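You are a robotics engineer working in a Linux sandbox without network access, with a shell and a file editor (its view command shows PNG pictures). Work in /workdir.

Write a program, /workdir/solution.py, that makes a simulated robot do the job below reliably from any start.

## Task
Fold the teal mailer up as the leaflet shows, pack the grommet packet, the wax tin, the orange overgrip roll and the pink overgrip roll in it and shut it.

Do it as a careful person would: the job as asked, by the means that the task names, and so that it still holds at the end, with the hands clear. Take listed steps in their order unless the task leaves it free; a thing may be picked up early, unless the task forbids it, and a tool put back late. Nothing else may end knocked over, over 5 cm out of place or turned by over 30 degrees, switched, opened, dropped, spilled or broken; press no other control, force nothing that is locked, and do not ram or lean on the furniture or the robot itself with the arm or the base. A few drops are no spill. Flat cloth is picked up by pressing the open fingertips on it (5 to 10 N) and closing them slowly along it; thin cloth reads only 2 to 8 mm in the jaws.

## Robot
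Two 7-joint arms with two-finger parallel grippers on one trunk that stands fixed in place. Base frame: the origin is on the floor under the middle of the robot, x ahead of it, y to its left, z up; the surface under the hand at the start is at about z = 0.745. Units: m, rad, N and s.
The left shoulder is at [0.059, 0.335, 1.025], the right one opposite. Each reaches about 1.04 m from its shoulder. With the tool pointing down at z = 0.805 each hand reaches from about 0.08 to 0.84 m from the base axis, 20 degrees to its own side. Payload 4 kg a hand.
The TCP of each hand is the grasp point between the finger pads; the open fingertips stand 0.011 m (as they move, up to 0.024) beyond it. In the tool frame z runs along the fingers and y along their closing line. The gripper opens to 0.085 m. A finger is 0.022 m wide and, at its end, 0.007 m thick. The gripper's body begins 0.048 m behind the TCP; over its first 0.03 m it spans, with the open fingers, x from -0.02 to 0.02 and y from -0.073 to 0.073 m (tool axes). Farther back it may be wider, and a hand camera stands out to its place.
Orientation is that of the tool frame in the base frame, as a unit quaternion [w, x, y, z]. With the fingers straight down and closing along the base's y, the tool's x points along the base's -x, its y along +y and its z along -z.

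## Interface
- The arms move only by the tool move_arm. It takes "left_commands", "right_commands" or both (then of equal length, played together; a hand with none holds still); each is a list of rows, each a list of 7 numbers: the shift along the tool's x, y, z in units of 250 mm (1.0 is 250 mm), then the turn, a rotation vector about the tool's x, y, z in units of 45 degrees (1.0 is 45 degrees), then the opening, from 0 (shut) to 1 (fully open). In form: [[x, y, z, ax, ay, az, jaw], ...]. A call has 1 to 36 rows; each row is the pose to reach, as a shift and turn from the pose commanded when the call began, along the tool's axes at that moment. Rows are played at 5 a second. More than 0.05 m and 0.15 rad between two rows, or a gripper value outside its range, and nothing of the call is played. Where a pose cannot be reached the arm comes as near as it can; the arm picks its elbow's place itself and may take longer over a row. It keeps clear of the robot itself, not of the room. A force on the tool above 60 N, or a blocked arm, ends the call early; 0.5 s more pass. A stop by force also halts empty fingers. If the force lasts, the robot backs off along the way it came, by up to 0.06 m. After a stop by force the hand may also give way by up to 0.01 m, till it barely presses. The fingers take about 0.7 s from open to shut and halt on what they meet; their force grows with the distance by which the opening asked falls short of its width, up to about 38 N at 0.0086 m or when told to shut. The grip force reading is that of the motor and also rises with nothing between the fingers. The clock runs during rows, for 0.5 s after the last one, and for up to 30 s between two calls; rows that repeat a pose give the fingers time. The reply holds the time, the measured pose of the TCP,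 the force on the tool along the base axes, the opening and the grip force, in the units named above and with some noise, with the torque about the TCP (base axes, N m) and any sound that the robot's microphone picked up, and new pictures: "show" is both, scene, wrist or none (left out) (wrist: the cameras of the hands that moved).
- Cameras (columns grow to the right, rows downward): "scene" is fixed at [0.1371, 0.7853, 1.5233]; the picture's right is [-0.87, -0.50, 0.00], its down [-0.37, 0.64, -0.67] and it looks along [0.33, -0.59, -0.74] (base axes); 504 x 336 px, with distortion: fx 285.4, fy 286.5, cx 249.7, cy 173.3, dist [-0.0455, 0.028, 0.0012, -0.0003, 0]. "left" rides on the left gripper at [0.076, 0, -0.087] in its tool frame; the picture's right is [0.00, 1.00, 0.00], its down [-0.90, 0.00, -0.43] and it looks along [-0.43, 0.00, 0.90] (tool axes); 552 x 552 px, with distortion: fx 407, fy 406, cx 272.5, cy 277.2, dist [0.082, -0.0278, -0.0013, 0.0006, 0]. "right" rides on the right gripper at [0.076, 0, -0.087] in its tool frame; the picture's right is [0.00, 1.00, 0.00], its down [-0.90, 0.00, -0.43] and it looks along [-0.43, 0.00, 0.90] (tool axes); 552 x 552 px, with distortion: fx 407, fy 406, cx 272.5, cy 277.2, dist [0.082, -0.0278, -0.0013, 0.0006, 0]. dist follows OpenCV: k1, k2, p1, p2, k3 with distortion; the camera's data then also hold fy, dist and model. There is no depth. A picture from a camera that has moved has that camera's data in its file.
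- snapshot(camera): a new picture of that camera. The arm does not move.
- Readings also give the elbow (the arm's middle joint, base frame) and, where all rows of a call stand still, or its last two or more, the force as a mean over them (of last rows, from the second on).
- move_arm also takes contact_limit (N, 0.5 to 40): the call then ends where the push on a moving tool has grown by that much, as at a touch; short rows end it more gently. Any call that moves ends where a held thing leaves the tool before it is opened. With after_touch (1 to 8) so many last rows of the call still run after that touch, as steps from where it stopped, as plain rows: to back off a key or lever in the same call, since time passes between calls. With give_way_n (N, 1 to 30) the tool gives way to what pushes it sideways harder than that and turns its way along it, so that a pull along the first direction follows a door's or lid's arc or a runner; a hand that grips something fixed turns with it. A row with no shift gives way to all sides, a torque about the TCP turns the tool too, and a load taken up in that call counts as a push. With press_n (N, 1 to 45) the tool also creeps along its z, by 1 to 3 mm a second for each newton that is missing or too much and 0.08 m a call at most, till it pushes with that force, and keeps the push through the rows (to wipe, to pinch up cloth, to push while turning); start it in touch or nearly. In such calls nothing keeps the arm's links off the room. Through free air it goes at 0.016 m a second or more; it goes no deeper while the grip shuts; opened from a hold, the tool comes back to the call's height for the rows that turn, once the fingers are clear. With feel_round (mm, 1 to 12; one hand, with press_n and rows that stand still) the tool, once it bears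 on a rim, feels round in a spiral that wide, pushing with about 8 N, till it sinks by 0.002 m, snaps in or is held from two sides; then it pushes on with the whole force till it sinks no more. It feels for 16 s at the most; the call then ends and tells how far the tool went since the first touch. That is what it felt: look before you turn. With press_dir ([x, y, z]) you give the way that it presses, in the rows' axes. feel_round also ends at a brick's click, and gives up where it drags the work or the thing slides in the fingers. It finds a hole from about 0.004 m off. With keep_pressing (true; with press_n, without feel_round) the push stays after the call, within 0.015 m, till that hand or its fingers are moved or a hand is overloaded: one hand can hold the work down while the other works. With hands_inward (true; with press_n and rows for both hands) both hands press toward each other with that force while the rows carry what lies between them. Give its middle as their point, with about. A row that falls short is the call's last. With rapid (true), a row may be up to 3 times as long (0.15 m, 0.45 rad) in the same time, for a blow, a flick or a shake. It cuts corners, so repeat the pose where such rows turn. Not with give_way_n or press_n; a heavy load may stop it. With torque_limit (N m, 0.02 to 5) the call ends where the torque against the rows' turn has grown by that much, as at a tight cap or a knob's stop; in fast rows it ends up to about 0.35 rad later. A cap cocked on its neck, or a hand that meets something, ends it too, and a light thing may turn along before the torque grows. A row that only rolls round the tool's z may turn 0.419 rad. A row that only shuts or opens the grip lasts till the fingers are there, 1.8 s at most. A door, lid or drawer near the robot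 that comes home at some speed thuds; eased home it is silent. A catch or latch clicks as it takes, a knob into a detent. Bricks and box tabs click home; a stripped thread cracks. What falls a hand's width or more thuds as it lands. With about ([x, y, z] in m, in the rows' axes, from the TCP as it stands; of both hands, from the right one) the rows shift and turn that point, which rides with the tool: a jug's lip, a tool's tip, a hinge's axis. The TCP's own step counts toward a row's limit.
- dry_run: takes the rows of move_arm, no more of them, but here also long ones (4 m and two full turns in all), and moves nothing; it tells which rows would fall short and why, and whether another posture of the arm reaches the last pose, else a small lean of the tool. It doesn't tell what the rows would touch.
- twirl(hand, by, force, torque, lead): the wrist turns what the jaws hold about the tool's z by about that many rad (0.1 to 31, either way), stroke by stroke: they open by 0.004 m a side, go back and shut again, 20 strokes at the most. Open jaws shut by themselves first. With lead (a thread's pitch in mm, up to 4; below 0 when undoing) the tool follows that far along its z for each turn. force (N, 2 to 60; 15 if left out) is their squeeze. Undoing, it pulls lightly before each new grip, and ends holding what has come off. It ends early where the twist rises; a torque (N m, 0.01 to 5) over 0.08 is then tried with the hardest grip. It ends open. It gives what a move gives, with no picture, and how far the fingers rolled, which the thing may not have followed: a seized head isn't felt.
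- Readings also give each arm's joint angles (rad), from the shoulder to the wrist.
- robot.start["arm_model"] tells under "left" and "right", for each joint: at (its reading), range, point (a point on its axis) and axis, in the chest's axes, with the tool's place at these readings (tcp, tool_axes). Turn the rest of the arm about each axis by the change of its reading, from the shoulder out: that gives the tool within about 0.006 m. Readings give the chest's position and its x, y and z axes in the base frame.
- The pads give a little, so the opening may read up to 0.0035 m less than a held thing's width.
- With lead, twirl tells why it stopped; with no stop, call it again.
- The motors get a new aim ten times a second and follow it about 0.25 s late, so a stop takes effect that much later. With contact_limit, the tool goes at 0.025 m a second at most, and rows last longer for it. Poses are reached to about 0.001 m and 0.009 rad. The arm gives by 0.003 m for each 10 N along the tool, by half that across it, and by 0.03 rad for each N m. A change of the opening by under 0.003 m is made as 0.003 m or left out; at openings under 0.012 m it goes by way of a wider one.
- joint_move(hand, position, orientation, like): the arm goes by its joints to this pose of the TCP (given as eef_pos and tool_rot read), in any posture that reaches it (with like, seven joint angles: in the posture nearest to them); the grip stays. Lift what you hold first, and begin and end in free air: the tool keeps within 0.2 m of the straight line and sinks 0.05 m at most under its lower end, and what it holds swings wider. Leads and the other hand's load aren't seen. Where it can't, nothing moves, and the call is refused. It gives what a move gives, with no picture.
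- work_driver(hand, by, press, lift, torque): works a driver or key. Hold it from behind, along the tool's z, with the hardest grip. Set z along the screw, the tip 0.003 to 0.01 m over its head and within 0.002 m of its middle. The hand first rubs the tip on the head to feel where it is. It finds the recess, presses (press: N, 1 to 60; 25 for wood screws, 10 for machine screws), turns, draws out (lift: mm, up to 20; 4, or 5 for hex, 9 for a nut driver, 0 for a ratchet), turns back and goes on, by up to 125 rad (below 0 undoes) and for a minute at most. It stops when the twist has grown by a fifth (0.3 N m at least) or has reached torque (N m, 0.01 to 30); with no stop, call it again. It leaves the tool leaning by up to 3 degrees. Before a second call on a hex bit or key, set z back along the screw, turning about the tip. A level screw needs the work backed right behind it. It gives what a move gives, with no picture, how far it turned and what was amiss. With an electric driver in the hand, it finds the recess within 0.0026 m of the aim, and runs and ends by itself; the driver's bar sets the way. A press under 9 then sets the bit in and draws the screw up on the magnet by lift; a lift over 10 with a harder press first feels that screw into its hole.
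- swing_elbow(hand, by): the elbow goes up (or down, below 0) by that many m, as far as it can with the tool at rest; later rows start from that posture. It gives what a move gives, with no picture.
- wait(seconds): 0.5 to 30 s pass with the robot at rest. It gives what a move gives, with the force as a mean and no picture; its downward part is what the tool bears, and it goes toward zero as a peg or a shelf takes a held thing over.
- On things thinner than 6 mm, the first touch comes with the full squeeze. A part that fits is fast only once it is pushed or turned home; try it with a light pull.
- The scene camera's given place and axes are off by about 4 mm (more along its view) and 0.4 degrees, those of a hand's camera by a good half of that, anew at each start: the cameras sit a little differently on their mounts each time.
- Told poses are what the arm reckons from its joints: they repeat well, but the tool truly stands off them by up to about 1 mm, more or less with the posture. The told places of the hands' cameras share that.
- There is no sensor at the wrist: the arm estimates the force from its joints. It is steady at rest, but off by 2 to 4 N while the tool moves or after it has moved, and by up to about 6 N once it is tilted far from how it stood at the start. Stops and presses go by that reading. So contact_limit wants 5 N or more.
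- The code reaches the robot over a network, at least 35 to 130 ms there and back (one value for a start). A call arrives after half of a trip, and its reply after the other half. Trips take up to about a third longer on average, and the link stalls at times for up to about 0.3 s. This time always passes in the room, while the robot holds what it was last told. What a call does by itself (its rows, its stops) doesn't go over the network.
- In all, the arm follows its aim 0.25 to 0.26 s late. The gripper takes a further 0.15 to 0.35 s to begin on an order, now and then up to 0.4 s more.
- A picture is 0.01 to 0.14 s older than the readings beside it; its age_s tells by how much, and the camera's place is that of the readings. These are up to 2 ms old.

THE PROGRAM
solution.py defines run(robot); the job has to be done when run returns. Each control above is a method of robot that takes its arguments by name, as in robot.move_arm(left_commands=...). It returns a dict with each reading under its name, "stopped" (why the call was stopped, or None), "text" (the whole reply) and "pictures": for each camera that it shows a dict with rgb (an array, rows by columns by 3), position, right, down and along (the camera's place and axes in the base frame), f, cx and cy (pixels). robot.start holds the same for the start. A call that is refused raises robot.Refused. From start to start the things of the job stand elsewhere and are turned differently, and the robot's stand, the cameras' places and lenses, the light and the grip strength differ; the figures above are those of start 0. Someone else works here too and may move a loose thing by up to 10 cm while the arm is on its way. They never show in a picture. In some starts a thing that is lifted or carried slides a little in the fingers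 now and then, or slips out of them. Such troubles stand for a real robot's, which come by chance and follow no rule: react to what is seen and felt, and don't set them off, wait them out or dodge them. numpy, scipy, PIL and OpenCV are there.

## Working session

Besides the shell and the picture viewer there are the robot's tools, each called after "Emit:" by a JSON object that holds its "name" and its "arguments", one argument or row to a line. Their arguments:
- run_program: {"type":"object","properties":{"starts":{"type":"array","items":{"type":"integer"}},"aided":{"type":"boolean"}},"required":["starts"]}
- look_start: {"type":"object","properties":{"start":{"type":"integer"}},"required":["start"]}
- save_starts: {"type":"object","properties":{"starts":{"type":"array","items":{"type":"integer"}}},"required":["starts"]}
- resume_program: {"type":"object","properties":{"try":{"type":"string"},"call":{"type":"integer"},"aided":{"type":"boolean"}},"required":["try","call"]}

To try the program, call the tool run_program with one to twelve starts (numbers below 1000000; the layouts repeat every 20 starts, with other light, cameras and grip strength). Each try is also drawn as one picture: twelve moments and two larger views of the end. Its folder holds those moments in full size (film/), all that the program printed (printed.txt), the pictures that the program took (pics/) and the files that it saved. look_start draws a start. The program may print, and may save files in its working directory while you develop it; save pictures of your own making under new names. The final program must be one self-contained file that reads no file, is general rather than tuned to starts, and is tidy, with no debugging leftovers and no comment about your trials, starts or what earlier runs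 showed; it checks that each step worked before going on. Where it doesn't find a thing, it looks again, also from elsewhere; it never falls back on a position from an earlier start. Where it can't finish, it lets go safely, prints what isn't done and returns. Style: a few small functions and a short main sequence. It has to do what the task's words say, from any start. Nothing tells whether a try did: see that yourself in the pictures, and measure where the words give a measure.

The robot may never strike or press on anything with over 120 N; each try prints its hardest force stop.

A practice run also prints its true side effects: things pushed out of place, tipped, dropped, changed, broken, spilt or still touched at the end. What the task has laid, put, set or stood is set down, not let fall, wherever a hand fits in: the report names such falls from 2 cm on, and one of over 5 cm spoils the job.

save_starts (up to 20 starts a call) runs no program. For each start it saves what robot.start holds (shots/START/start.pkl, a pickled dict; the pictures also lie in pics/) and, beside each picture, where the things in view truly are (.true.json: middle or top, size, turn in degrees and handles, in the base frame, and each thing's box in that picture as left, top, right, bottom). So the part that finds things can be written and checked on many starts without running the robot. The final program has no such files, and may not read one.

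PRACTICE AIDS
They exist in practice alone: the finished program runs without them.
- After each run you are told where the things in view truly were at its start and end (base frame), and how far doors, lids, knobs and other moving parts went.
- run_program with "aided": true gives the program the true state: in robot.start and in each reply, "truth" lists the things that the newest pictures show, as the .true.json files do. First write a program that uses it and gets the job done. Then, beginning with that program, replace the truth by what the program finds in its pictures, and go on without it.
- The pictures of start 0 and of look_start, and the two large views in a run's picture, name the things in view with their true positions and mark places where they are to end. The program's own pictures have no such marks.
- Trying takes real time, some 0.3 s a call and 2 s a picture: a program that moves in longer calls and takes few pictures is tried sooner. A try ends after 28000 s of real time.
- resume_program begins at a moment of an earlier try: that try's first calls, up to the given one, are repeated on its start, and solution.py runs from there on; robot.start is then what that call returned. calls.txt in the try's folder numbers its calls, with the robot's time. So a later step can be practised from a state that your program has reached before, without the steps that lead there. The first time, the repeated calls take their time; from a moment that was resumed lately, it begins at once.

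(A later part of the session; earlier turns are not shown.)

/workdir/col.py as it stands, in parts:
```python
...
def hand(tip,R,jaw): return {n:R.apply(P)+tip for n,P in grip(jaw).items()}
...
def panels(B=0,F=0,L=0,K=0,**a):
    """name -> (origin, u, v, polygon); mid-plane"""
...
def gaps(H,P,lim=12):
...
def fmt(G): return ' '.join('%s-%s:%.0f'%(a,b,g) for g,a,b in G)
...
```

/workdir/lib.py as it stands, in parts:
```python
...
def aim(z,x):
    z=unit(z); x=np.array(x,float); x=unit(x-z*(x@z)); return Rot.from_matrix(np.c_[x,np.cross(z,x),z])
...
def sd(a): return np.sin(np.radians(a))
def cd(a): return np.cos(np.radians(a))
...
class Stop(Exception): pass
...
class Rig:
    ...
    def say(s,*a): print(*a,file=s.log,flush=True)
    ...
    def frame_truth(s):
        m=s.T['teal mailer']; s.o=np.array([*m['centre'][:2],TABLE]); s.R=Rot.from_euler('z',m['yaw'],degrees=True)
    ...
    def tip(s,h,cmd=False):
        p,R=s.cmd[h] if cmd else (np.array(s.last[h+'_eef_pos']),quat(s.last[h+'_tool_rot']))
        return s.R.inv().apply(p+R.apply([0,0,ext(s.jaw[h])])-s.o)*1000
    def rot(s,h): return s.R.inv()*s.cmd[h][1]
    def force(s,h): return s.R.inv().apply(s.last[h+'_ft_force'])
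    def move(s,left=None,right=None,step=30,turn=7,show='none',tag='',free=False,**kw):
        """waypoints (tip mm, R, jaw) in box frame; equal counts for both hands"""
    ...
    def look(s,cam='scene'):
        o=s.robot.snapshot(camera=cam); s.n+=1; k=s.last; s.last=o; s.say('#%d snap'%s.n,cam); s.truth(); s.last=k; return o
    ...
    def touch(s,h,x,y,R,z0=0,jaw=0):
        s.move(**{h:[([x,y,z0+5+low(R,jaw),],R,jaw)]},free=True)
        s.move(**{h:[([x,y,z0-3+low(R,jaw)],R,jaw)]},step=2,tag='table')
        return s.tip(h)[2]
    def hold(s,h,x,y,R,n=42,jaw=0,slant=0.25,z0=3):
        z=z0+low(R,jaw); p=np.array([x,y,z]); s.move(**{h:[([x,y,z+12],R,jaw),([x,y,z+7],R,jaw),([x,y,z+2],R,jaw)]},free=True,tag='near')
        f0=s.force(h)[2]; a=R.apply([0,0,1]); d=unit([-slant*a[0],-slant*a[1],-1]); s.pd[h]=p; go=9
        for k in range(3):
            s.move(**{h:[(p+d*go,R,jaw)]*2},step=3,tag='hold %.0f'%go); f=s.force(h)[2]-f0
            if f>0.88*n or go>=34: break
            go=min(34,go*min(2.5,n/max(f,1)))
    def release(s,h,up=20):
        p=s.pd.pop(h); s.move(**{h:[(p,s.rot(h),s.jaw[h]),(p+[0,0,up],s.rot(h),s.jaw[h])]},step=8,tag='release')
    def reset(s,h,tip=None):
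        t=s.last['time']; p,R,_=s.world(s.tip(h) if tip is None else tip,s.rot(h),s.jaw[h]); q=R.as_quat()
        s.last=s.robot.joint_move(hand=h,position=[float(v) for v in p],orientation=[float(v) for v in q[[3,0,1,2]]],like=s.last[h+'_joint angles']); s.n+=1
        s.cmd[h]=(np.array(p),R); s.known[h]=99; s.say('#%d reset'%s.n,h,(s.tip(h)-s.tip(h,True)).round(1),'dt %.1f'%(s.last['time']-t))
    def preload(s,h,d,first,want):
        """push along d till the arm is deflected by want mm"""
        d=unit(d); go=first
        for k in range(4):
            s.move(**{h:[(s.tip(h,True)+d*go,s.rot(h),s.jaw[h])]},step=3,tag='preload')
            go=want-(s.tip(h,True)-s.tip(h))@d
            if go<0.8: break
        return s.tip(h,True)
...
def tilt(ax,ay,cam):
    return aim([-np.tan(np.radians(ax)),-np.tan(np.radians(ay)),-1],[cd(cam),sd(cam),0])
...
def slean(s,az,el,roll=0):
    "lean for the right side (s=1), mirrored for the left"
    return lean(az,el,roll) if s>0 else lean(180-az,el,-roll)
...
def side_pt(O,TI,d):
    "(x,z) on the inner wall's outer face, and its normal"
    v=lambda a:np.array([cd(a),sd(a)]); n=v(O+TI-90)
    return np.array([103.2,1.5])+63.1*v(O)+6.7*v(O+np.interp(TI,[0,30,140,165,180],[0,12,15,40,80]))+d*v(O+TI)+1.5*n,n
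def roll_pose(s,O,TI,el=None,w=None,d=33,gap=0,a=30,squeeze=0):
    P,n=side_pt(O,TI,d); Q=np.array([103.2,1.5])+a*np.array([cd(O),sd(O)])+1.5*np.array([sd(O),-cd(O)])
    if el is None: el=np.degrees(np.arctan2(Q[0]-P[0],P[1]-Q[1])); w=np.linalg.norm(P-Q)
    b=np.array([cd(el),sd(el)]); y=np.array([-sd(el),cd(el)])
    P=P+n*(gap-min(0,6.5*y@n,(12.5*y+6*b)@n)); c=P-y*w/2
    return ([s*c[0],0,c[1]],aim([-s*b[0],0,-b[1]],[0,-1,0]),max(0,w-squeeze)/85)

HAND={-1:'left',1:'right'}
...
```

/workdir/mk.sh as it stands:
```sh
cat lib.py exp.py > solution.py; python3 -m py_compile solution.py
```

```bash
cd /workdir && ls runs/032_start11 runs/032_start11/film runs/032_start11/pics && ./lg 20 && sed -n '/^def main/,$p' runs/024_start11/solution.py
```

```text
runs/032_start11:
calls.txt
film
film.png
log.txt
pics
printed.txt
solution.py

runs/032_start11/film:
00_99s.png
01_111s.png
02_117s.png
03_137s.png
04_145s.png
05_163s.png
06_174s.png
07_196s.png
08_207s.png
09_222s.png
10_248s.png
11_250s.png

runs/032_start11/pics:
127_scene.json
127_scene.png
132_right.json
132_right.png
132_scene.json
132_scene.png
133_right.json
133_right.png
133_scene.json
133_scene.png
134_scene.json
134_scene.png
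  ([0.461, 0.204, -92.0, 0) B=58.7 F=64.7 lI=30.6 lO=43.3 lT=4.7 lW=4.6 lbe=71.7 lfe=69.6 rbe=70.5 rfe=68.4
#1 R[48.3 -6 48.9] d[3.4 -1 -29.3] a1.2 F[-0 -1 -1] 
#2 reset right [-0 0.1 0.1] dt 0.9
#3 reset left [-0.1 0.1 -0.3] dt 1.6
#4 R[118.3 4 78.8] d[-0.3 0.5 0.3] a0.2 F[0 -1 1] 
#5 R[118.3 3.6 69.1] d[-0.3 0.1 1.6] a0.4 F[0 -1 4]   ([0.461, 0.2, -92.0, 0) B=60.9 lI=30.6 lO=42.4 lT=4.6 lW=4.5 lbe=71.6 lfe=69.5 rbe=70.3 rfe=68.3
#6 R[117.9 0.8 52.2] d[-0.7 0.8 3.6] a0.2 F[0 -1 7]   ([0.461, 0.201, -92.0, 0) F=84.9 lI=30.6 lO=28.2 lT=4.6 lW=4.5 lbe=75.6 lfe=75.5 rbe=70.9 rfe=67.9
#7 R[116.9 1.4 44.3] d[-1.7 1.4 6.2] a0.4 F[1 -2 11]   ([0.461, 0.201, -92.0, 0) F=92.0 lI=30.4 lT=4.5 lW=4.5 lbe=71.9 lfe=73.1 rbe=71.8 rfe=68.8

def main(robot):
    r=Rig(robot); r.frame_truth(); V=tilt(0,0,0); Rh=lean(-52,36,-50)
    r.move(left=[([-160,210,100],V,0),([-161,210,20],V,0)],right=[([150,-40,200],tilt(0,0,-90),0),([0,200,50],Rh,0)],free=True)
    r.hold('right',0,205,Rh,35)
    z=r.touch('left',-161,210,V)-0.3
    r.move(left=[([-160,210,z],V,0)]); x=r.preload('left',[1,0,0],9,5.5)[0]
    arc=lambda a,rad,dz=0:([x+48-rad*cd(a),210,rad*sd(a)-dz],V,0)
    r.move(left=[arc(a,48) for a in range(3,46,3)])
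    r.move(left=[arc(45,54),arc(25,62,8),arc(15,62,10)],step=8)
    r.move(left=[arc(a,52,10) for a in range(18,79,5)],show='scene')
    if r.ang('left lid wing')<30: raise Stop()
    wp=lambda B,W,u=23,jaw=0:(*wing_pose(B,0,W,50,u),jaw)
    r.move(left=[([-150,210,52],V,0),wp(0,50,75,.45)],free=True)
    r.release('right'); Rh=lean(-55,36,-50)
    r.move(right=[([-45,-43,50],Rh,0)],free=True,show='scene')
    r.frame_truth()
    r.hold('right',-45,-43,Rh,45)
    r.move(left=[wp(0,45,23,.45)],step=15,show='scene')
    r.move(left=[wp(0,45,23,0)],show='both')
    P=[(0,45),(20,45),(45,42),(70,32),(90,22),(115,0),(140,-22)]
    for (b0,w0),(b1,w1) in zip(P,P[1:]):
        r.move(left=[wp(b0+(b1-b0)*t,w0+(w1-w0)*t) for t in np.linspace(0,1,6)[1:]],show='scene')
    r.move(left=[wp(b,np.interp(b,*zip(*P))) for b in range(135,74,-5)],show='scene')
    r.move(left=[wp(75,30,23,.4)],show='scene')
    r.move(left=[wp(75,30,80,.4)],show='scene')
    r.release('right')
    r.look()
```

View /workdir/runs/032_start11/film.png

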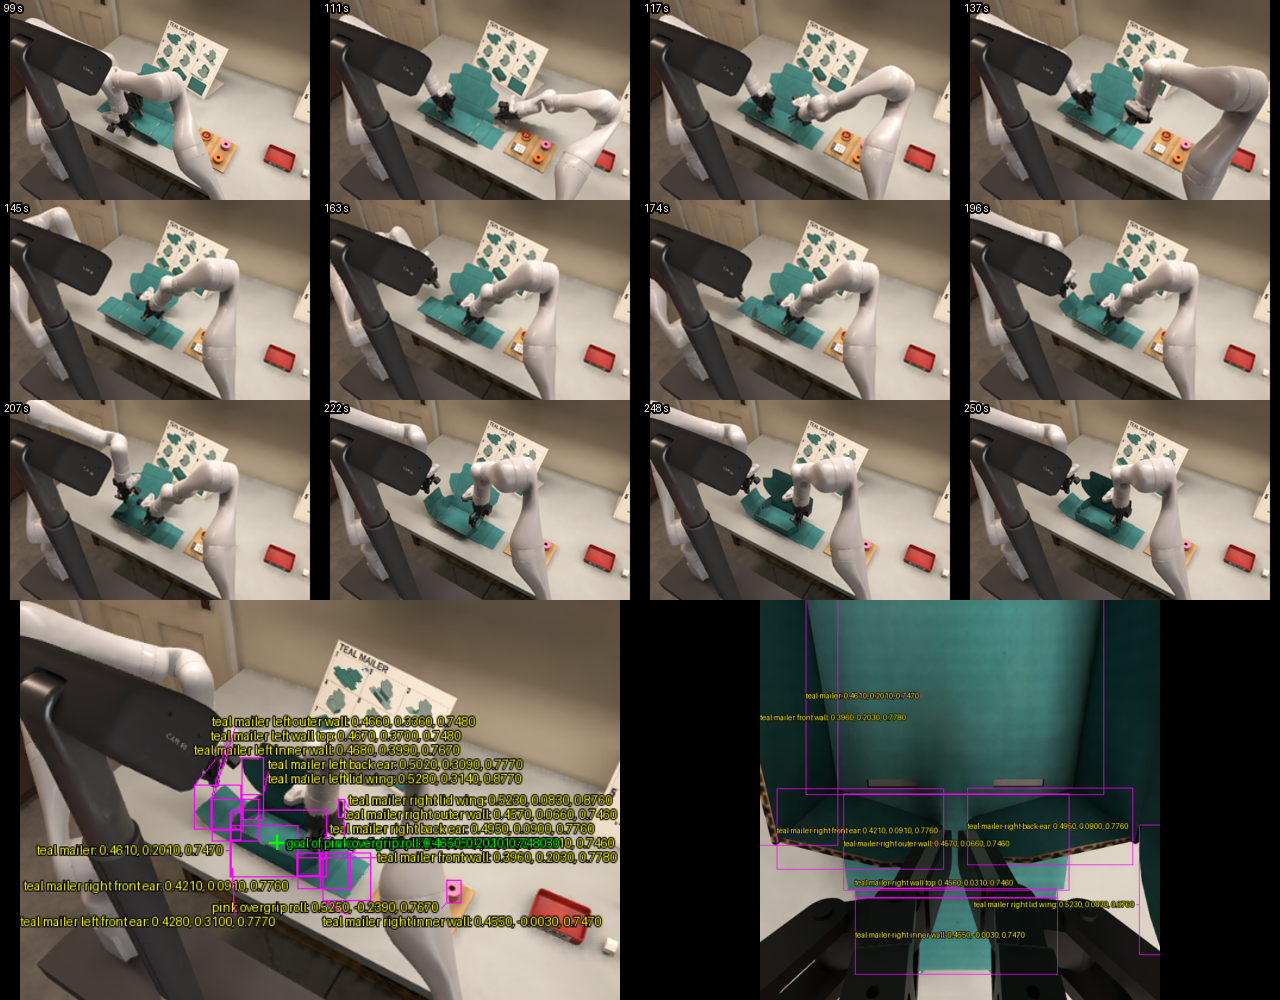

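View /workdir/runs/032_start11/pics/134_scene.png

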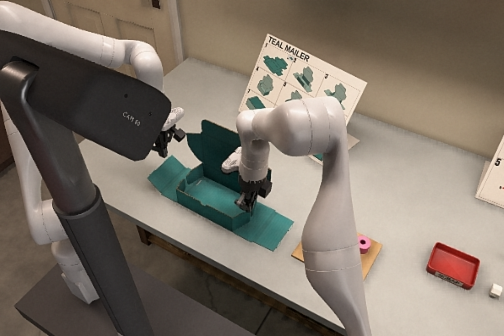

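```bash
cd /workdir
cat > exp.py <<'E'
def press_pose(s,t,B,F,dz=0,lead=0,be=70):
    R=tilt(s*5,0,-90-90*s); u=53*sd(be); X=s*(100+53*cd(be))
    Y=lambda a:66.5+49.5*cd(a)-u*sd(a); Z=lambda a:1.5+49.5*sd(a)+u*cd(a)
    b,f=B+(91-B)*t,F+(91-F)*t; t2=min(1,t+lead); b2,f2=B+(91-B)*t2,F+(91-F)*t2
    return (np.array([X,(Y(b)-Y(f))/2,(Z(b)+Z(f))/2+dz]),R,(Y(b2)+Y(f2)-13)/85)
def first_side(r,s,B,F):
    h=HAND[s]; g=HAND[-s]; d=38; pp=lambda *a,**k:press_pose(-s,*a,B=B,F=F,**k)
    p=roll_pose(s,40,45,38,30,gap=15,d=d); q=pp(0,dz=10)
    r.move(**{h:[(p[0]+np.array([s*35,0,25]),p[1],p[2]),p],g:[(q[0]+[0,0,45],q[1],q[2]),q]},free=True,step=30,turn=8)
    K=np.array([(0,42,42,38,30,-1),(.25,60,54,36,45,-1.5),(.6,78,66,33,58,-2.5),(1,86,72,32,65,-4)])
    for a,b in zip(K,K[1:]):
        T=np.linspace(a,b,7)[(0 if a[0]==0 else 1):]
        r.move(**{h:[roll_pose(s,*t[1:5],d=d) for t in T],g:[pp(t[0],dz=t[5],lead=.06) for t in T]},step=6,turn=3,show='scene')
    r.pd[g]=pp(1)[0]
    r.move(**{g:[pp(1,dz=-16)]},step=3,show='both')
    P=[(86,72),(89,100),(90,128),(90,150),(90,170),(90,180)]
    for a,b in zip(P,P[1:]):
        r.move(**{h:[roll_pose(s,*t,squeeze=1,d=d) for t in np.linspace(a,b,5)[1:]]},step=6,turn=3,show='scene'); r.say('   w %.1f'%(r.last[h+'_grip_width']*1000),r.last[h+'_grip_force'])
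        if r.force(h)[2]>30: raise Stop()
    p=(np.array([s*100,0,29.]),tilt(0,0,-90))
    r.move(**{h:[(p[0],p[1],0)]*3},show='both'); r.say('   w %.1f'%(r.last[h+'_grip_width']*1000),r.last[h+'_grip_force'])
    r.move(**{h:[(p[0]-[0,0,10],p[1],0)]},step=2,show='scene'); r.say('   w %.1f'%(r.last[h+'_grip_width']*1000),r.last[h+'_grip_force'])
    r.move(**{h:[(p[0],p[1],.25)]*3},show='scene')
    r.move(**{h:[(p[0]+np.array([0,0,70]),p[1],.25)]},show='both')
    r.release(g,50)
def main(robot):
    r=Rig(robot); r.frame_truth()
    r.move(right=[(r.tip('right')+[10,0,70],r.rot('right'),0)],step=15); r.reset('right'); r.reset('left')
    first_side(r,-1,58.7,64.7); r.look()
E
sh mk.sh
```

```text
(no output)
```

Emit:
{"name": "resume_program", "arguments": {
  "try": "031_start11",
  "call": 96,
  "aided": true
}}

```text
start 11: the program ran to its end; ended at 253 s after 19 calls; force stops 0; side effects: ml box left side is still touched; ml box left inner is still touched; picture: runs/033_start11/film.png
truly, at the start (base frame, m): teal mailer middle [0.457, 0.202, 0.746], turned -92.0 degrees; grommet packet middle [0.446, -0.135, 0.765], turned 1.0 degrees; teal mailer inside top [0.461, 0.201, 0.748], turned -92.0 degrees; wax tin middle [0.529, -0.139, 0.764], turned -3.0 degrees; orange overgrip roll middle [0.441, -0.235, 0.767], turned -3.0 degrees; pink overgrip roll middle [0.525, -0.239, 0.767], turned 17.0 degrees; order board middle [0.485, -0.185, 0.749], turned -3.0 degrees; teal mailer back wall middle [0.555, 0.197, 0.746], turned to -0.0 degrees (shut 90.0, open 0.0); teal mailer left outer wall middle [0.462, 0.336, 0.746], turned to 0.0 degrees (shut 90.0, open 0.0); teal mailer left back ear middle [0.559, 0.327, 0.746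], turned to 0.0 degrees (shut 90.0, open 0.0); teal mailer front wall middle [0.359, 0.206, 0.746], turned to 0.0 degrees (shut 90.0, open 0.0); teal mailer left wall top middle [0.464, 0.371, 0.746], turned to 0.0 degrees (shut 90.0, open 0.0); teal mailer lid middle [0.651, 0.193, 0.746], turned to 0.0 degrees (shut 90.0, open 0.0); teal mailer left front ear middle [0.365, 0.335, 0.746], turned to -0.0 degrees (shut 90.0, open 0.0); teal mailer right outer wall middle [0.451, 0.067, 0.746], turned to 0.0 degrees (shut 90.0, open 0.0); teal mailer right back ear middle [0.548, 0.068, 0.746], turned to 0.0 degrees (shut 90.0, open 0.0)
truly, at the end (base frame, m): teal mailer middle [0.463, 0.218, 0.772], turned -92.0 degrees; grommet packet middle [0.446, -0.135, 0.765], turned 1.0 degrees; teal mailer inside top [0.467, 0.218, 0.774], turned -92.0 degrees; pink overgrip roll middle [0.525, -0.239, 0.767], turned 17.0 degrees; teal mailer left wall top middle [0.466, 0.31, 0.858], turned to 33.6 degrees (shut 90.0, open 0.0); teal mailer left inner wall middle [0.465, 0.288, 0.837], turned to 99.3 degrees (shut 90.0, open 0.0); teal mailer left outer wall middle [0.466, 0.316, 0.824], turned to 85.1 degrees (shut 90.0, open 0.0); teal mailer left front ear middle [0.426, 0.311, 0.825], turned to 88.8 degrees (shut 90.0, open 0.0); teal mailer right lid wing middle [0.539, 0.077, 0.875], turned to -1.3 degrees (shut 90.0, open 0.0); teal mailer right front ear middle [0.414, 0.1, 0.781], turned to 58.8 degrees (shut 90.0, open 0.0); teal mailer right back ear middle [0.502, 0.099, 0.782], turned to 63.8 degrees (shut 90.0, open 0.0); teal mailer left lid wing middle [0.549, 0.303, 0.921], turned to -4.1 degrees (shut 90.0, open 0.0); teal mailer right outer wall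 middle [0.458, 0.085, 0.75], turned to 7.8 degrees (shut 90.0, open 0.0); teal mailer right wall top middle [0.457, 0.051, 0.748], turned to 1.6 degrees (shut 90.0, open 0.0); teal mailer front wall middle [0.393, 0.214, 0.803], turned to 84.0 degrees (shut 90.0, open 0.0); teal mailer back wall middle [0.532, 0.209, 0.803], turned to 84.0 degrees (shut 90.0, open 0.0)
truly, parts that move: teal mailer back wall turns from 90 (shut) to 0 (open) degrees: -0 at the start, -0 to 91.8 on the way, 84 at the end; teal mailer left outer wall turns from 90 (shut) to 0 (open) degrees: 0 at the start, 0 to 90.5 on the way, 85.1 at the end; teal mailer left back ear turns from 90 (shut) to 0 (open) degrees: 0 at the start, 0 to 90.1 on the way, 90 at the end; teal mailer front wall turns from 90 (shut) to 0 (open) degrees: 0 at the start, 0 to 92 on the way, 84 at the end; teal mailer left wall top turns from 90 (shut) to 0 (open) degrees: 0 at the start, 0 to 59.1 on the way, 33.6 at the end; teal mailer lid turns from 90 (shut) to 0 (open) degrees: 0 at the start, 0 to 0.3 on the way, 0.3 at the end; teal mailer left front ear turns from 90 (shut) to 0 (open) degrees: -0 at the start, -0 to 90.1 on the way, 88.8 at the end; teal mailer right outer wall turns from 90 (shut) to 0 (open) degrees: 0 at the start, 0 to 16.8 on the way, 7.8 at the end
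```

```bash
cd /workdir && ./lg 30; ls runs/033_start11/pics; cat runs/033_start11/printed.txt
```

```text
  ([0.461, 0.204, -92.0, 0) B=58.7 F=64.7 lI=30.6 lO=43.3 lT=4.7 lW=4.6 lbe=71.7 lfe=69.6 rfe=68.4
#1 R[48.2 -5.9 49.8] d[3.3 -0.9 -28.4] a1.2 F[-1 -2 -0] 
#2 reset right [0.1 0.1 -0.1] dt 0.9
#3 reset left [-0 0.1 0] dt 1.6
#4 L[-188 -0.3 72.1] d[1 -0.3 0.5] a0.1 F[-2 -1 -2] R[118 4.1 79] d[-0.2 0.6 0.4] a0.2 F[-1 -0 2] 
#5 L[-137.4 -0.3 80.6] d[-0.2 -0.3 0.4] a0.3 F[-2 -2 -3] R[118.7 2.4 66.3] d[0.6 -0.1 2.3] a0.3 F[1 -1 3]   ([0.462, 0.2, -92.0, 0) B=68.6 F=69.7 lI=36.4 lO=62.6 lT=6.5 lW=4.5 lbe=77.5 lfe=78.0 rfe=67.4
#6 L[-101.8 -0.1 69.5] d[0.3 -0.1 0.4] a0.2 F[-2 -3 -3] R[118.5 2.4 60.8] d[0.3 1.2 3.9] a0.4 F[1 -1 5]   ([0.462, 0.2, -92.0, 0) B=76.8 lI=43.4 lO=81.6 lT=9.3 lW=4.5 lbe=87.2 lfe=87.1 rbe=70.2 rfe=67.2
#7 L[-88.8 -0.4 59.3] d[0.3 -0.4 0.2] a0.2 F[-1 -3 -1] R[118.2 0.9 49.8] d[0.1 0.9 3.7] a0.1 F[-0 -1 6]   ([0.462, 0.2, -92.0, 0) B=89.2 lI=50.5 lO=88.5 lT=11.5 lW=4.5 lbe=89.5 lfe=89.5 rbe=70.4 rfe=67.1
#8 R[115.5 2.6 45.1] d[-2.7 2.6 11] a0.8 F[0 -2 17]   ([0.462, 0.2, -92.0, 0) F=92.0 lI=49.4 lO=88.4 lT=11.5 lW=-4.1 lbe=89.6 lfe=89.6 rW=-1.1 rbe=73.3 rfe=69.8
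#9 L[-85.4 0.4 51.1] d[-0.3 0.4 2] a0.2 F[-2 -2 2] hold[-1 -1 16]   ([0.462, 0.2, -92.0, 0) B=91.8 lI=80.4 lO=89.3 lT=15.2 lW=-4.1 lbe=89.6 lfe=89.6 rW=-1.1 rbe=73.8 rfe=70.3  w 52.8 1.6
#10 L[-87.4 0.5 41.1] d[0.2 0.5 0.9] a0.3 F[0 -1 2] hold[2 -2 13]   ([0.462, 0.2, -92.0, 0) B=91.6 lI=114.5 lO=89.0 lT=14.7 lW=-4.1 lbe=89.6 lfe=89.6 rW=-1.3 rbe=72.3 rfe=68.9  w 37.1 0.9
#11 L[-90.8 0 36.9] d[1.6 0 1.9] a0.5 F[3 0 1] hold[2 -2 13]   ([0.462, 0.2, -92.0, 0) B=91.5 lI=135.6 lO=89.7 lT=12.8 lW=-4.1 lbe=89.6 lfe=89.6 rW=-1.3 rbe=72.4 rfe=69.0  w 25.6 2.0
#12 L[-93.5 0.3 35.2] d[3.7 0.3 3.8] a0.4 F[5 -1 9] hold[0 -1 12]   ([0.462, 0.201, -92.0, 0) B=91.5 lI=132.4 lO=90.5 lT=31.4 lW=-4.1 lbe=90.1 lfe=90.1 rW=-1.3 rbe=72.3 rfe=68.8  w 16.0 10.2
#13 L[-101.5 0.5 34.5] d[-1.6 0.5 4.9] a2.0 F[-5 -2 12] hold[1 -1 13]   ([0.462, 0.201, -92.0, 0) B=91.4 F=91.4 lI=123.2 lO=90.5 lT=56.2 lbe=90.0 lfe=90.0 rW=-1.3 rbe=72.2 rfe=68.8  w 17.9 35.3
#14 L[-97.1 0.3 33.3] d[2.9 0.3 4.3] a0.2 F[6 0 7] hold[1 -1 13]   ([0.462, 0.201, -92.0, 0) B=91.4 F=91.4 lI=121.2 lO=90.4 lT=58.2 lW=-4.1 lfe=89.9 rW=-1.3 rbe=72.2 rfe=68.7  w 9.3 28.7
#15 L[-97.1 0.4 33.2] d[2.9 0.4 14.2] a0.4 F[4 -4 29] hold[0 -1 12]   ([0.462, 0.201, -92.0, 0) B=91.4 F=91.4 lI=120.4 lO=90.4 lT=59.1 lW=-4.1 lfe=89.9 rW=-1.3 rbe=72.1 rfe=68.7  w 9.3 29.7
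#16 L[-99.8 -0.4 29.4] d[0.2 -0.4 0.4] a0.3 F[1 -0 -0] hold[1 -1 13]   ([0.462, 0.201, -92.0, 0) B=91.4 F=91.4 lI=119.5 lO=90.2 lT=54.1 lW=-4.1 lfe=89.8 rW=-1.3 rbe=72.1 rfe=68.6
#17 L[-98.4 -0.9 98.8] d[1.6 -0.9 -0.2] a0.4 F[7 -0 -4] hold[-2 0 8]   ([0.462, 0.219, 0.776], -92.0, 17) B=86.4 F=85.4 lI=119.7 lO=89.3 lT=40.1 lW=-4.1 lfe=89.5 rO=16.8 rT=0.6 rW=-1.3 rbe=70.2 rfe=67.0
#18 release R[118.5 0.1 99.2] d[0.4 0.1 -0.9] a0.3 F[-1 -0 0] 
#19 snap scene  ([0.463, 0.218, 0.772], -92.0, 11) B=84.0 F=84.0 lI=99.3 lO=85.1 lT=33.6 lW=-4.1 lfe=88.8 rO=7.8 rT=1.6 rW=-1.3 rbe=63.8 rfe=58.8

128_scene.json
128_scene.png
133_scene.json
133_scene.png
134_scene.json
134_scene.png
135_scene.json
135_scene.png
136_right.json
136_right.png
136_scene.json
136_scene.png
137_scene.json
137_scene.png
138_scene.json
138_scene.png
139_scene.json
139_scene.png
140_scene.json
140_scene.png
141_scene.json
141_scene.png
142_left.json
142_left.png
142_scene.json
142_scene.png
143_scene.json
143_scene.png
144_scene.json
144_scene.png
145_left.json
145_left.png
145_scene.json
145_scene.png
147_scene.json
147_scene.png
```

View /workdir/runs/033_start11/film.png

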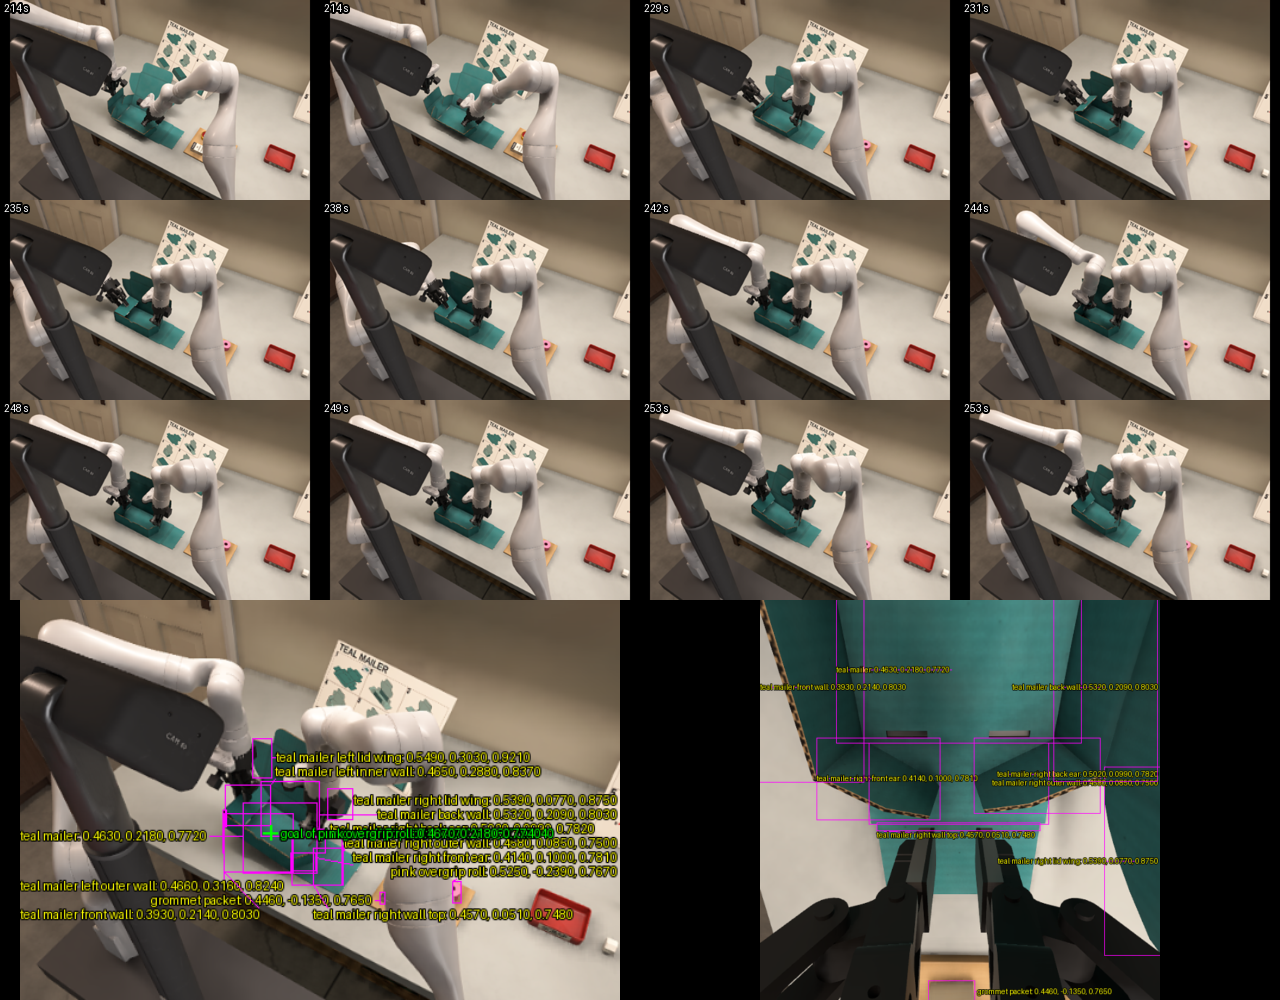

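```bash
cd /workdir
sed -n '/^def main/,$p' runs/028_start11/solution.py; ./lg 14 runs/028_start11; sed -n 70,100p runs/031_start11/calls.txt | cut -c1-90; sed -n '/^def main/,$p' runs/031_start11/solution.py; ./lg 28 runs/031_start11 | cut -c1-220
```

```text
def main(robot):
    r=Rig(robot); r.frame_truth()
    park(r,1); hold_base(r,-1); ear(r,1,1); ear(r,1,-1); park(r,1); r.release('left'); park(r,-1); r.look(); r.frame_truth()
    hold_base(r,1); ear(r,-1,1); ear(r,-1,-1); r.release('right'); r.look(); r.frame_truth(); r.hold('right',35,-5,slean(1,0,62))
    side(r,-1); r.release('right'); r.look()
#30 hold 9 R[35.3 -5 8.6] d[-0.7 0 9.4] a0.3 F[2 -4 13] 
#31 hold 22 R[35.2 -5 8.4] d[-2.4 0 22.6] a0.8 F[8 -8 33] 
#32 hold 28 R[35.1 -5 8.3] d[-3.2 0 28.2] a0.9 F[11 -11 42] 
#33 L[-251.2 0.2 29.9] d[-0.2 0.2 -0.1] a0.2 F[-0 1 -1] hold[11 -11 42] 
#34 L[-251.1 0.1 4.7] d[-0.1 0.1 -0.3] a0.3 F[1 -1 0] hold[11 -11 42] 
#36 L[-250 0.2 -0.2] d[0 0.2 0.2] a0.3 F[0 -2 1] hold[10 -11 42] 
#37 preload L[-245.8 0.2 0.1] d[-6.8 0.2 0.5] a0.9 F[-10 0 -1] hold[11 -11 42] 
#38 L[-222.8 0 48.4] d[-3.6 0 1.6] a0.4 F[-6 -1 2] hold[10 -10 42]   ([0.461, 0.204, -92.0, 0) B=49.2 F=60.8 lI=37.3 lT=14.8 lbe=79.3 lfe=78.8 rbe=74.6 rfe=74.6
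#39 L[-256.3 0.4 8.6] d[-0.1 0.4 0.1] a0.3 F[-1 0 1] hold[10 -10 42]   ([0.461, 0.204, -92.0, 0) B=49.2 F=60.8 lI=14.5 lT=1.7 lbe=79.3 lfe=78.8 rbe=74.6 rfe=74.6
#40 L[-157.6 0.2 106.6] d[-0.3 0.2 0.4] a0.3 F[-2 1 -2] hold[10 -10 42]   ([0.461, 0.204, -92.0, 0) B=49.2 F=60.8 lI=31.1 lO=49.6 lT=12.5 lW=4.5 lbe=79.3 lfe=78.8 rbe=74.6 rfe=74.6
#41 L[-84.4 0.6 107.4] d[-0.3 0.6 0.5] a0.2 F[-1 -1 -0] hold[9 -9 41]   ([0.461, 0.204, -92.0, 0) B=49.3 F=61.0 lI=27.4 lO=91.7 lW=4.5 lbe=96.8 lfe=94.3 rbe=74.6 rfe=74.6
#42 L[-240.4 0.1 70] d[-0.4 0.1 -0] a0.3 F[0 0 -0] hold[9 -10 42]   ([0.461, 0.204, -92.0, 0) B=49.3 F=61.0 lI=15.8 lO=43.1 lT=3.1 lbe=79.4 lfe=78.8 rbe=74.6 rfe=74.6
#43 release R[35.9 -5.6 28.5] d[0.9 -0.6 0.3] a0.2 F[-1 -2 -1] 
#44 snap scene  ([0.461, 0.204, -92.0, 0) B=49.3 F=61.0 lI=15.8 lO=42.9 lT=3.0 lbe=79.4 lfe=78.8 rbe=74.5 rfe=74.6

70 154.1 s move_arm
71 160.2 s move_arm
72 163.2 s move_arm
73 166.2 s move_arm
74 171.6 s move_arm
75 174.5 s move_arm
76 176.5 s move_arm
77 176.6 s snapshot
78 177.8 s move_arm
79 179.4 s move_arm
80 181.2 s move_arm
81 182.6 s move_arm
82 185.1 s move_arm
83 185.9 s move_arm
84 187.3 s move_arm
85 188.1 s move_arm
86 189.5 s move_arm
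87 190.3 s move_arm
88 195.5 s move_arm
89 198.1 s move_arm
90 201.9 s move_arm
91 204.5 s move_arm
92 206.9 s move_arm
93 208.9 s move_arm
94 210.7 s move_arm
95 213.5 s move_arm
96 214.5 s move_arm
97 218.1 s move_arm
98 221.3 s move_arm
99 223.2 s move_arm
100 224.6 s move_arm
def main(robot):
    r=Rig(robot); r.frame_truth()
    park(r,1); hold_base(r,-1); ear(r,1,1); ear(r,1,-1); park(r,1); r.release('left'); park(r,-1); r.look(); r.frame_truth()
    hold_base(r,1); ear(r,-1,1); ear(r,-1,-1); r.release('right'); r.look(); r.frame_truth(); r.hold('right',35,-5,slean(1,0,62))
    crease(r,-1); roll(r,-1); r.release('right'); r.look()
#23 L[-166.3 61.4 98.7] d[-0.5 -0.1 0.1] a0.2 F[0 -3 -3] hold[8 -11 39]   ([0.46, 0.203, -92.0, 0) B=56.8 F=65.6 lW=4.6 lbe=71.7 rbe=70.6 rfe=68.4
#24 L[-145 -107.8 19.6] d[-1 -0.3 0.5] a0.2 F[0 -2 -3] hold[7 -11 39] 
#25 L[-71.2 -38.6 36] d[-0.8 0.8 0.3] a0.3 F[-1 -2 -4] hold[7 -11 38]   ([0.46, 0.203, -92.0, 0) B=56.8 F=69.1 lbe=71.7 lfe=137.4 rbe=70.6 rfe=68.4
#26 L[-166.4 -55.2 97.5] d[-0.8 0.4 0.1] a0.3 F[1 -2 -5] hold[7 -11 39]   ([0.46, 0.204, -92.0, 0) B=56.8 F=66.3 lbe=71.7 lfe=69.6 rbe=70.6 rfe=68.4
#27 release R[35.3 -5.1 28.5] d[0.3 -0.1 0.4] a0.2 F[0 -1 -1] 
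#28 snap scene  ([0.46, 0.203, -92.0, 0) B=56.8 F=66.3 lbe=71.7 lfe=69.6 rbe=70.5 rfe=68.4
#30 hold 9 R[34.8 -5.4 8.6] d[-1.3 -0.4 9.4] a0.3 F[2 -4 13] 
#31 hold 22 R[34.7 -5.4 8.4] d[-2.9 -0.4 22.6] a0.8 F[7 -9 33] 
#32 hold 29 R[34.8 -5.4 8.3] d[-3.6 -0.4 28.9] a1.0 F[9 -11 42] 
#33 L[-251.2 -0.2 30.1] d[-0.2 -0.2 0.1] a0.1 F[1 -0 1] hold[9 -11 42] 
#34 L[-251.2 -0.6 5] d[-0.2 -0.6 -0] a0.2 F[1 0 0] hold[9 -11 42] 
#36 L[-250.6 -0.4 0.4] d[-0.6 -0.4 0.7] a0.2 F[1 1 -1] hold[9 -11 42] 
#37 preload L[-245.5 -0 0.5] d[-5.5 -0 0.8] a0.6 F[-6 -1 -1] hold[9 -11 42] 
#38 preload L[-245.5 -0.1 0.3] d[-6.5 -0.1 0.6] a0.8 F[-8 -0 -1] hold[9 -11 42] 
#39 L[-224 -0.2 49.3] d[-4.9 -0.2 2.5] a0.6 F[-7 -1 3] hold[8 -11 41]   ([0.461, 0.204, -92.0, 0) B=56.8 F=66.3 lI=34.3 lT=16.0 lbe=71.7 lfe=69.5 rbe=70.5 rfe=68.4
#40 L[-256.8 -0 9.1] d[-0.6 -0 0.6] a0.2 F[-1 1 -1] hold[8 -11 42] 
#41 L[-193.1 -0.1 52.4] d[-0.3 -0.1 0.6] a0.1 F[-0 -0 1] hold[8 -11 41]   ([0.461, 0.204, -92.0, 0) B=56.7 F=66.3 lI=61.0 lO=5.8 lT=15.7 lbe=71.7 lfe=69.5 rbe=70.5 rfe=68.4
#42 L[-136.4 0.1 94.4] d[-0.8 0.1 0.2] a0.3 F[-2 -1 -1] hold[8 -10 41]   ([0.461, 0.204, -92.0, 0) B=56.7 F=66.2 lI=55.1 lO=51.4 lT=14.1 lW=4.6 lbe=71.6 lfe=69.8 rbe=70.5 rfe=68.4
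#43 L[-71.7 0.3 91] d[-0.5 0.3 -0] a0.1 F[-3 -0 -0] hold[8 -10 41]   ([0.461, 0.204, -92.0, 0) B=57.6 F=64.7 lI=50.3 lW=4.6 lfe=95.8 rbe=70.5 rfe=68.4
#44 L[-116 0.3 92.9] d[-1.1 0.3 0.5] a0.2 F[0 2 -0] hold[8 -10 41]   ([0.461, 0.204, -92.0, 0) B=57.9 F=64.7 lI=43.9 lO=74.7 lT=8.8 lW=4.6 lbe=80.6 lfe=82.1 rbe=70.5 rfe=68.4
#45 L[-106.8 0.3 80.2] d[0.8 0.3 7.7] a0.3 F[-3 -4 17] hold[7 -10 41]   ([0.461, 0.204, -92.0, 0) B=58.2 F=64.7 lI=59.7 lO=81.0 lW=4.6 lbe=86.1 lfe=85.3 rbe=70.5 rfe=68.4
#46 L[-151.2 0.1 100.1] d[-1.2 0.1 0.1] a0.2 F[0 -0 -1] hold[8 -10 41] 
#47 L[-192.8 0.1 96.8] d[-0.3 0.1 0.3] a0.1 F[0 -1 -1] hold[8 -10 42]   ([0.461, 0.204, -92.0, 0) B=58.7 F=64.7 lI=30.6 lO=43.3 lT=4.7 lW=4.6 lbe=71.7 lfe=69.6 rbe=70.5 rfe=68.4
#48 L[-185.7 0.5 74.1] d[-0.4 0.5 0.6] a0.1 F[0 -3 -2] hold[7 -10 41] 
#49 L[-116.6 0.4 63] d[-0.1 0.4 0] a0.3 F[-0 -6 -0] hold[7 -10 41]   ([0.462, 0.204, -92.0, 0) B=57.5 F=64.2 lI=50.3 lO=76.7 lW=4.5 lbe=81.7 lfe=83.1 rbe=70.5 rfe=68.4
#50 L[-100.2 0.5 56.9] d[-0.2 0.5 4] a0.4 F[0 -2 7] hold[7 -9 40]   ([0.462, 0.204, -92.0, 0) B=57.8 F=64.2 lI=59.2 lO=84.9 lW=4.5 lfe=87.1 rbe=70.5 rfe=68.4
#51 L[-93.6 0.6 57.1] d[1 0.6 8.8] a1.3 F[1 -4 15] hold[6 -9 40]   ([0.462, 0.204, -92.0, 0) B=59.0 F=64.3 lI=64.8 lW=4.5 lfe=95.3 rbe=70.5 rfe=68.4  w 50.6 9.4
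#52 L[-87 1 59.4] d[4.8 1 17.8] a2.8 F[4 -7 34] hold[6 -9 39]   ([0.462, 0.204, -92.0, 0) B=61.1 F=65.8 lI=70.5 lW=4.5 lfe=108.5 rbe=70.5 rfe=68.3  w 42.2 16.2
```

```bash
cd /workdir && sed -n '/^def side(/,/^def main/p' runs/028_start11/solution.py
```

```text
def side(r,s):
    h=HAND[s]; V=tilt(0,0,-90-90*s)
    r.move(**{h:[([s*252,0,120],V,0),([s*251,0,30],V,0)]},free=True,step=40,turn=8)
    z=r.touch(h,s*251,0,V)-0.3
    r.move(**{h:[([s*250,0,z],V,0)]}); x=abs(r.preload(h,[-s,0,0],11,6.5)[0])
    arc=lambda a,rad,dz=0:([s*(x-65+rad*cd(a)),0,rad*sd(a)-dz],V,0)
    r.move(**{h:[arc(a,65) for a in range(2,47,2)]},show='scene')
    r.move(**{h:[arc(46,76),arc(25,84,8),arc(12,84,9)]},step=8,show='scene')
    def edge(O,TI):
        P,n=side_pt(O,TI,61.5); return ([s*(P[0]+11-3),0,P[1]-10],V,0)
    def face(O,TI):
        P,n=side_pt(O,TI,51.5); return ([s*(P[0]+11-3),0,P[1]],V,0)
    r.move(**{h:[edge(O,TI) for O,TI in((2,13),(10,22),(18,28),(34,36),(48,42))]},step=6,show='scene')
    r.move(**{h:[face(O,TI) for O,TI in((60,48),(70,52),(80,56))]},step=6,show='scene')
    r.move(**{h:[face(O,TI) for O,TI in((70,50),(52,38))]+[edge(40,22),([s*240,0,70],V,0)]},step=12,show='scene')
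def main(robot):
```

```bash
cd /workdir && cat > exp.py <<'E'
def press_pose(s,t,B,F,dz=0,lead=0,be=70):
    R=tilt(s*5,0,-90-90*s); u=53*sd(be); X=s*(100+53*cd(be))
    Y=lambda a:66.5+49.5*cd(a)-u*sd(a); Z=lambda a:1.5+49.5*sd(a)+u*cd(a)
    b,f=B+(91-B)*t,F+(91-F)*t; t2=min(1,t+lead); b2,f2=B+(91-B)*t2,F+(91-F)*t2
    return (np.array([X,(Y(b)-Y(f))/2,(Z(b)+Z(f))/2+dz]),R,(Y(b2)+Y(f2)-13)/85)
def wall_pt(O,T,I,d):
    v=lambda a:np.array([cd(a),sd(a)]); n=v(O+T+I-90)
    return np.array([103.2,1.5])+63.1*v(O)+6.7*v(O+T)+d*v(O+T+I)+1.5*n,n
def rp(s,O,T,I,d,el=None,w=None,gap=0,down=0,a=30,squeeze=0):
    P,n=wall_pt(O,T,I,d); Q=np.array([103.2,1.5])+a*np.array([cd(O),sd(O)])+1.5*np.array([sd(O),-cd(O)])
    if el is None: el=np.degrees(np.arctan2(Q[0]-P[0],P[1]-Q[1])); w=np.linalg.norm(P-Q)
    b=np.array([cd(el),sd(el)]); y=np.array([-sd(el),cd(el)])
    P=P+n*(gap-min(0,6.5*y@n,(12.5*y+6*b)@n)); c=P-y*w/2
    return (np.array([s*c[0],0,c[1]-down]),aim([-s*b[0],0,-b[1]],[0,-1,0]),max(0,w-squeeze)/85)
def stand_side(r,s):
    h=HAND[s]; V=tilt(0,0,-90-90*s)
    r.move(**{h:[([s*252,0,120],V,0),([s*251,0,30],V,0)]},free=True,step=40,turn=8)
    z=r.touch(h,s*251,0,V)-0.3
    r.move(**{h:[([s*250,0,z],V,0)]}); x=abs(r.preload(h,[-s,0,0],11,6.5)[0])
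    arc=lambda a,rad,dz=0:([s*(x-65+rad*cd(a)),0,rad*sd(a)-dz],V,0)
    r.move(**{h:[arc(a,65) for a in range(2,47,2)]},show='scene')
    r.move(**{h:[arc(46,76),arc(25,84,8),arc(12,84,9)]},step=8)
    def edge(O,TI):
        P,n=side_pt(O,TI,61.5); return ([s*(P[0]+11-3),0,P[1]-10],V,0)
    def face(O,TI):
        P,n=side_pt(O,TI,51.5); return ([s*(P[0]+11-3),0,P[1]],V,0)
    r.move(**{h:[edge(O,TI) for O,TI in((2,13),(10,22),(18,28),(34,36),(48,42))]+[face(O,TI) for O,TI in((60,48),(70,52),(80,56))]},step=6,show='scene')
    r.move(**{h:[face(O,TI) for O,TI in((70,50),(52,38))]+[edge(40,22),([s*240,0,90],V,0)]},step=12,show='scene')
def seq(K,n=4): return [t for a,b in zip(K,K[1:]) for t in np.linspace(a,b,n+1)[1:]]
def first_side(r,s,B,F):
    h=HAND[s]; g=HAND[-s]; d=14; pp=lambda *a,**k:press_pose(-s,*a,B=B,F=F,**k)
    p=rp(s,43,3,16,d,28,20,gap=12); q=pp(0,dz=10)
    r.move(**{h:[(p[0]+np.array([s*65,0,35]),p[1],p[2]),p],g:[(q[0]+[0,0,45],q[1],q[2]),q]},free=True,step=30,turn=8)
    K=np.array([(0,43,3,16,28,20,-1),(.25,62,4,19,29,28,-1.5),(.6,80,5,21,30,36,-2.5),(1,89,8,24,32,46,-4)])
    T=[K[0]]+seq(K,6)
    r.move(**{h:[rp(s,*t[1:4],d,*t[4:6]) for t in T],g:[pp(t[0],dz=t[6],lead=.06) for t in T]},step=6,turn=3,show='scene')
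    r.pd[g]=pp(1)[0]
    r.move(**{g:[pp(1,dz=-22)]},step=3,show='scene')
    K=[(89,8,24,0),(91,20,35,1),(91,50,42,5),(91,80,42,9),(91,100,22,16),(91,100,22,26)]
    for a,b in zip(K,K[1:]):
        r.move(**{h:[rp(s,*t[:3],d,32,46,down=t[3]) for t in seq([a,b])]},step=4,turn=3,show='scene')
    r.move(**{h:[rp(s,90,90,30,d,32,46),rp(s,88,50,22,d,32,46,gap=3)]},step=6,turn=3,show='scene')
    d=38
    r.move(**{h:[rp(s,86,50,20,d,gap=4)]*2},step=6,turn=3,show='scene')
    P=[(86,50,20),(89,60,45),(90,68,65),(90,75,80),(90,75,95),(90,85,95)]
    for a,b in zip(P,P[1:]):
        r.move(**{h:[rp(s,*t,d,squeeze=1) for t in seq([a,b])]},step=6,turn=3,show='scene'); r.say('   w %.1f'%(r.last[h+'_grip_width']*1000),r.last[h+'_grip_force'])
        if r.force(h)[2]>30: raise Stop()
    p=(np.array([s*100,0,29.]),tilt(0,0,-90))
    r.move(**{h:[(p[0],p[1],0)]*3},show='both'); r.say('   w %.1f'%(r.last[h+'_grip_width']*1000),r.last[h+'_grip_force'])
    r.move(**{h:[(p[0],p[1],.5)]*3},show='both')
def main(robot):
    r=Rig(robot); r.frame_truth()
    r.reset('left'); r.reset('right'); r.hold('right',35,-5,slean(1,0,62))
    stand_side(r,-1); r.release('right',60)
    first_side(r,-1,58,65); r.look()
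E
sh mk.sh; cat > t1.py <<'E'
from col import *
import re
src=open('lib.py').read()+open('exp.py').read(); G={}; exec(src,G); rp=G['rp']
for O,T,I,el,w in((43,3,16,28,20),(62,4,19,29,28),(80,5,21,30,36),(89,8,24,32,46),(91,50,42,32,46),(91,80,42,32,46),(91,100,22,32,46)):
    p=rp(-1,O,T,I,14,el,w); print(O,T,I,p[0].round(0),fmt(gaps(hand(*p),panels(B=80,F=80,be=80,fe=80,lO=O,lT=T,lI=I))))
E
python3 t1.py
```

```text
43 3 16 [-173.    0.   49.] back-lI:0 pad-lI:1 link-lI:9
62 4 19 [-149.    0.   65.] pad-lI:0 back-lI:2
80 5 21 [-123.    0.   69.] pad-lI:0 back-lI:4
89 8 24 [-110.    0.   65.] pad-lI:0 back-lI:6 pad-lbe:10 pad-lfe:10
91 50 42 [-95.   0.  50.] pad-lbe:-2 pad-lfe:-2 pad-lI:0 pad-lO:3 back-lbe:4 back-lfe:4 pad-lT:8 back-lI:9 back-lO:11
91 80 42 [-95.   0.  40.] pad-lbe:-3 pad-lfe:-3 pad-lI:0 pad-lT:0 pad-lO:3 back-lbe:4 back-lfe:4 back-lI:6 back-lT:7 back-lO:11
91 100 22 [-95.   0.  37.] pad-lbe:-3 pad-lfe:-3 pad-lI:0 pad-lT:0 pad-lO:3 back-lbe:4 back-lfe:4 back-lI:6 back-lT:6 back-lO:9 back-table:11
```

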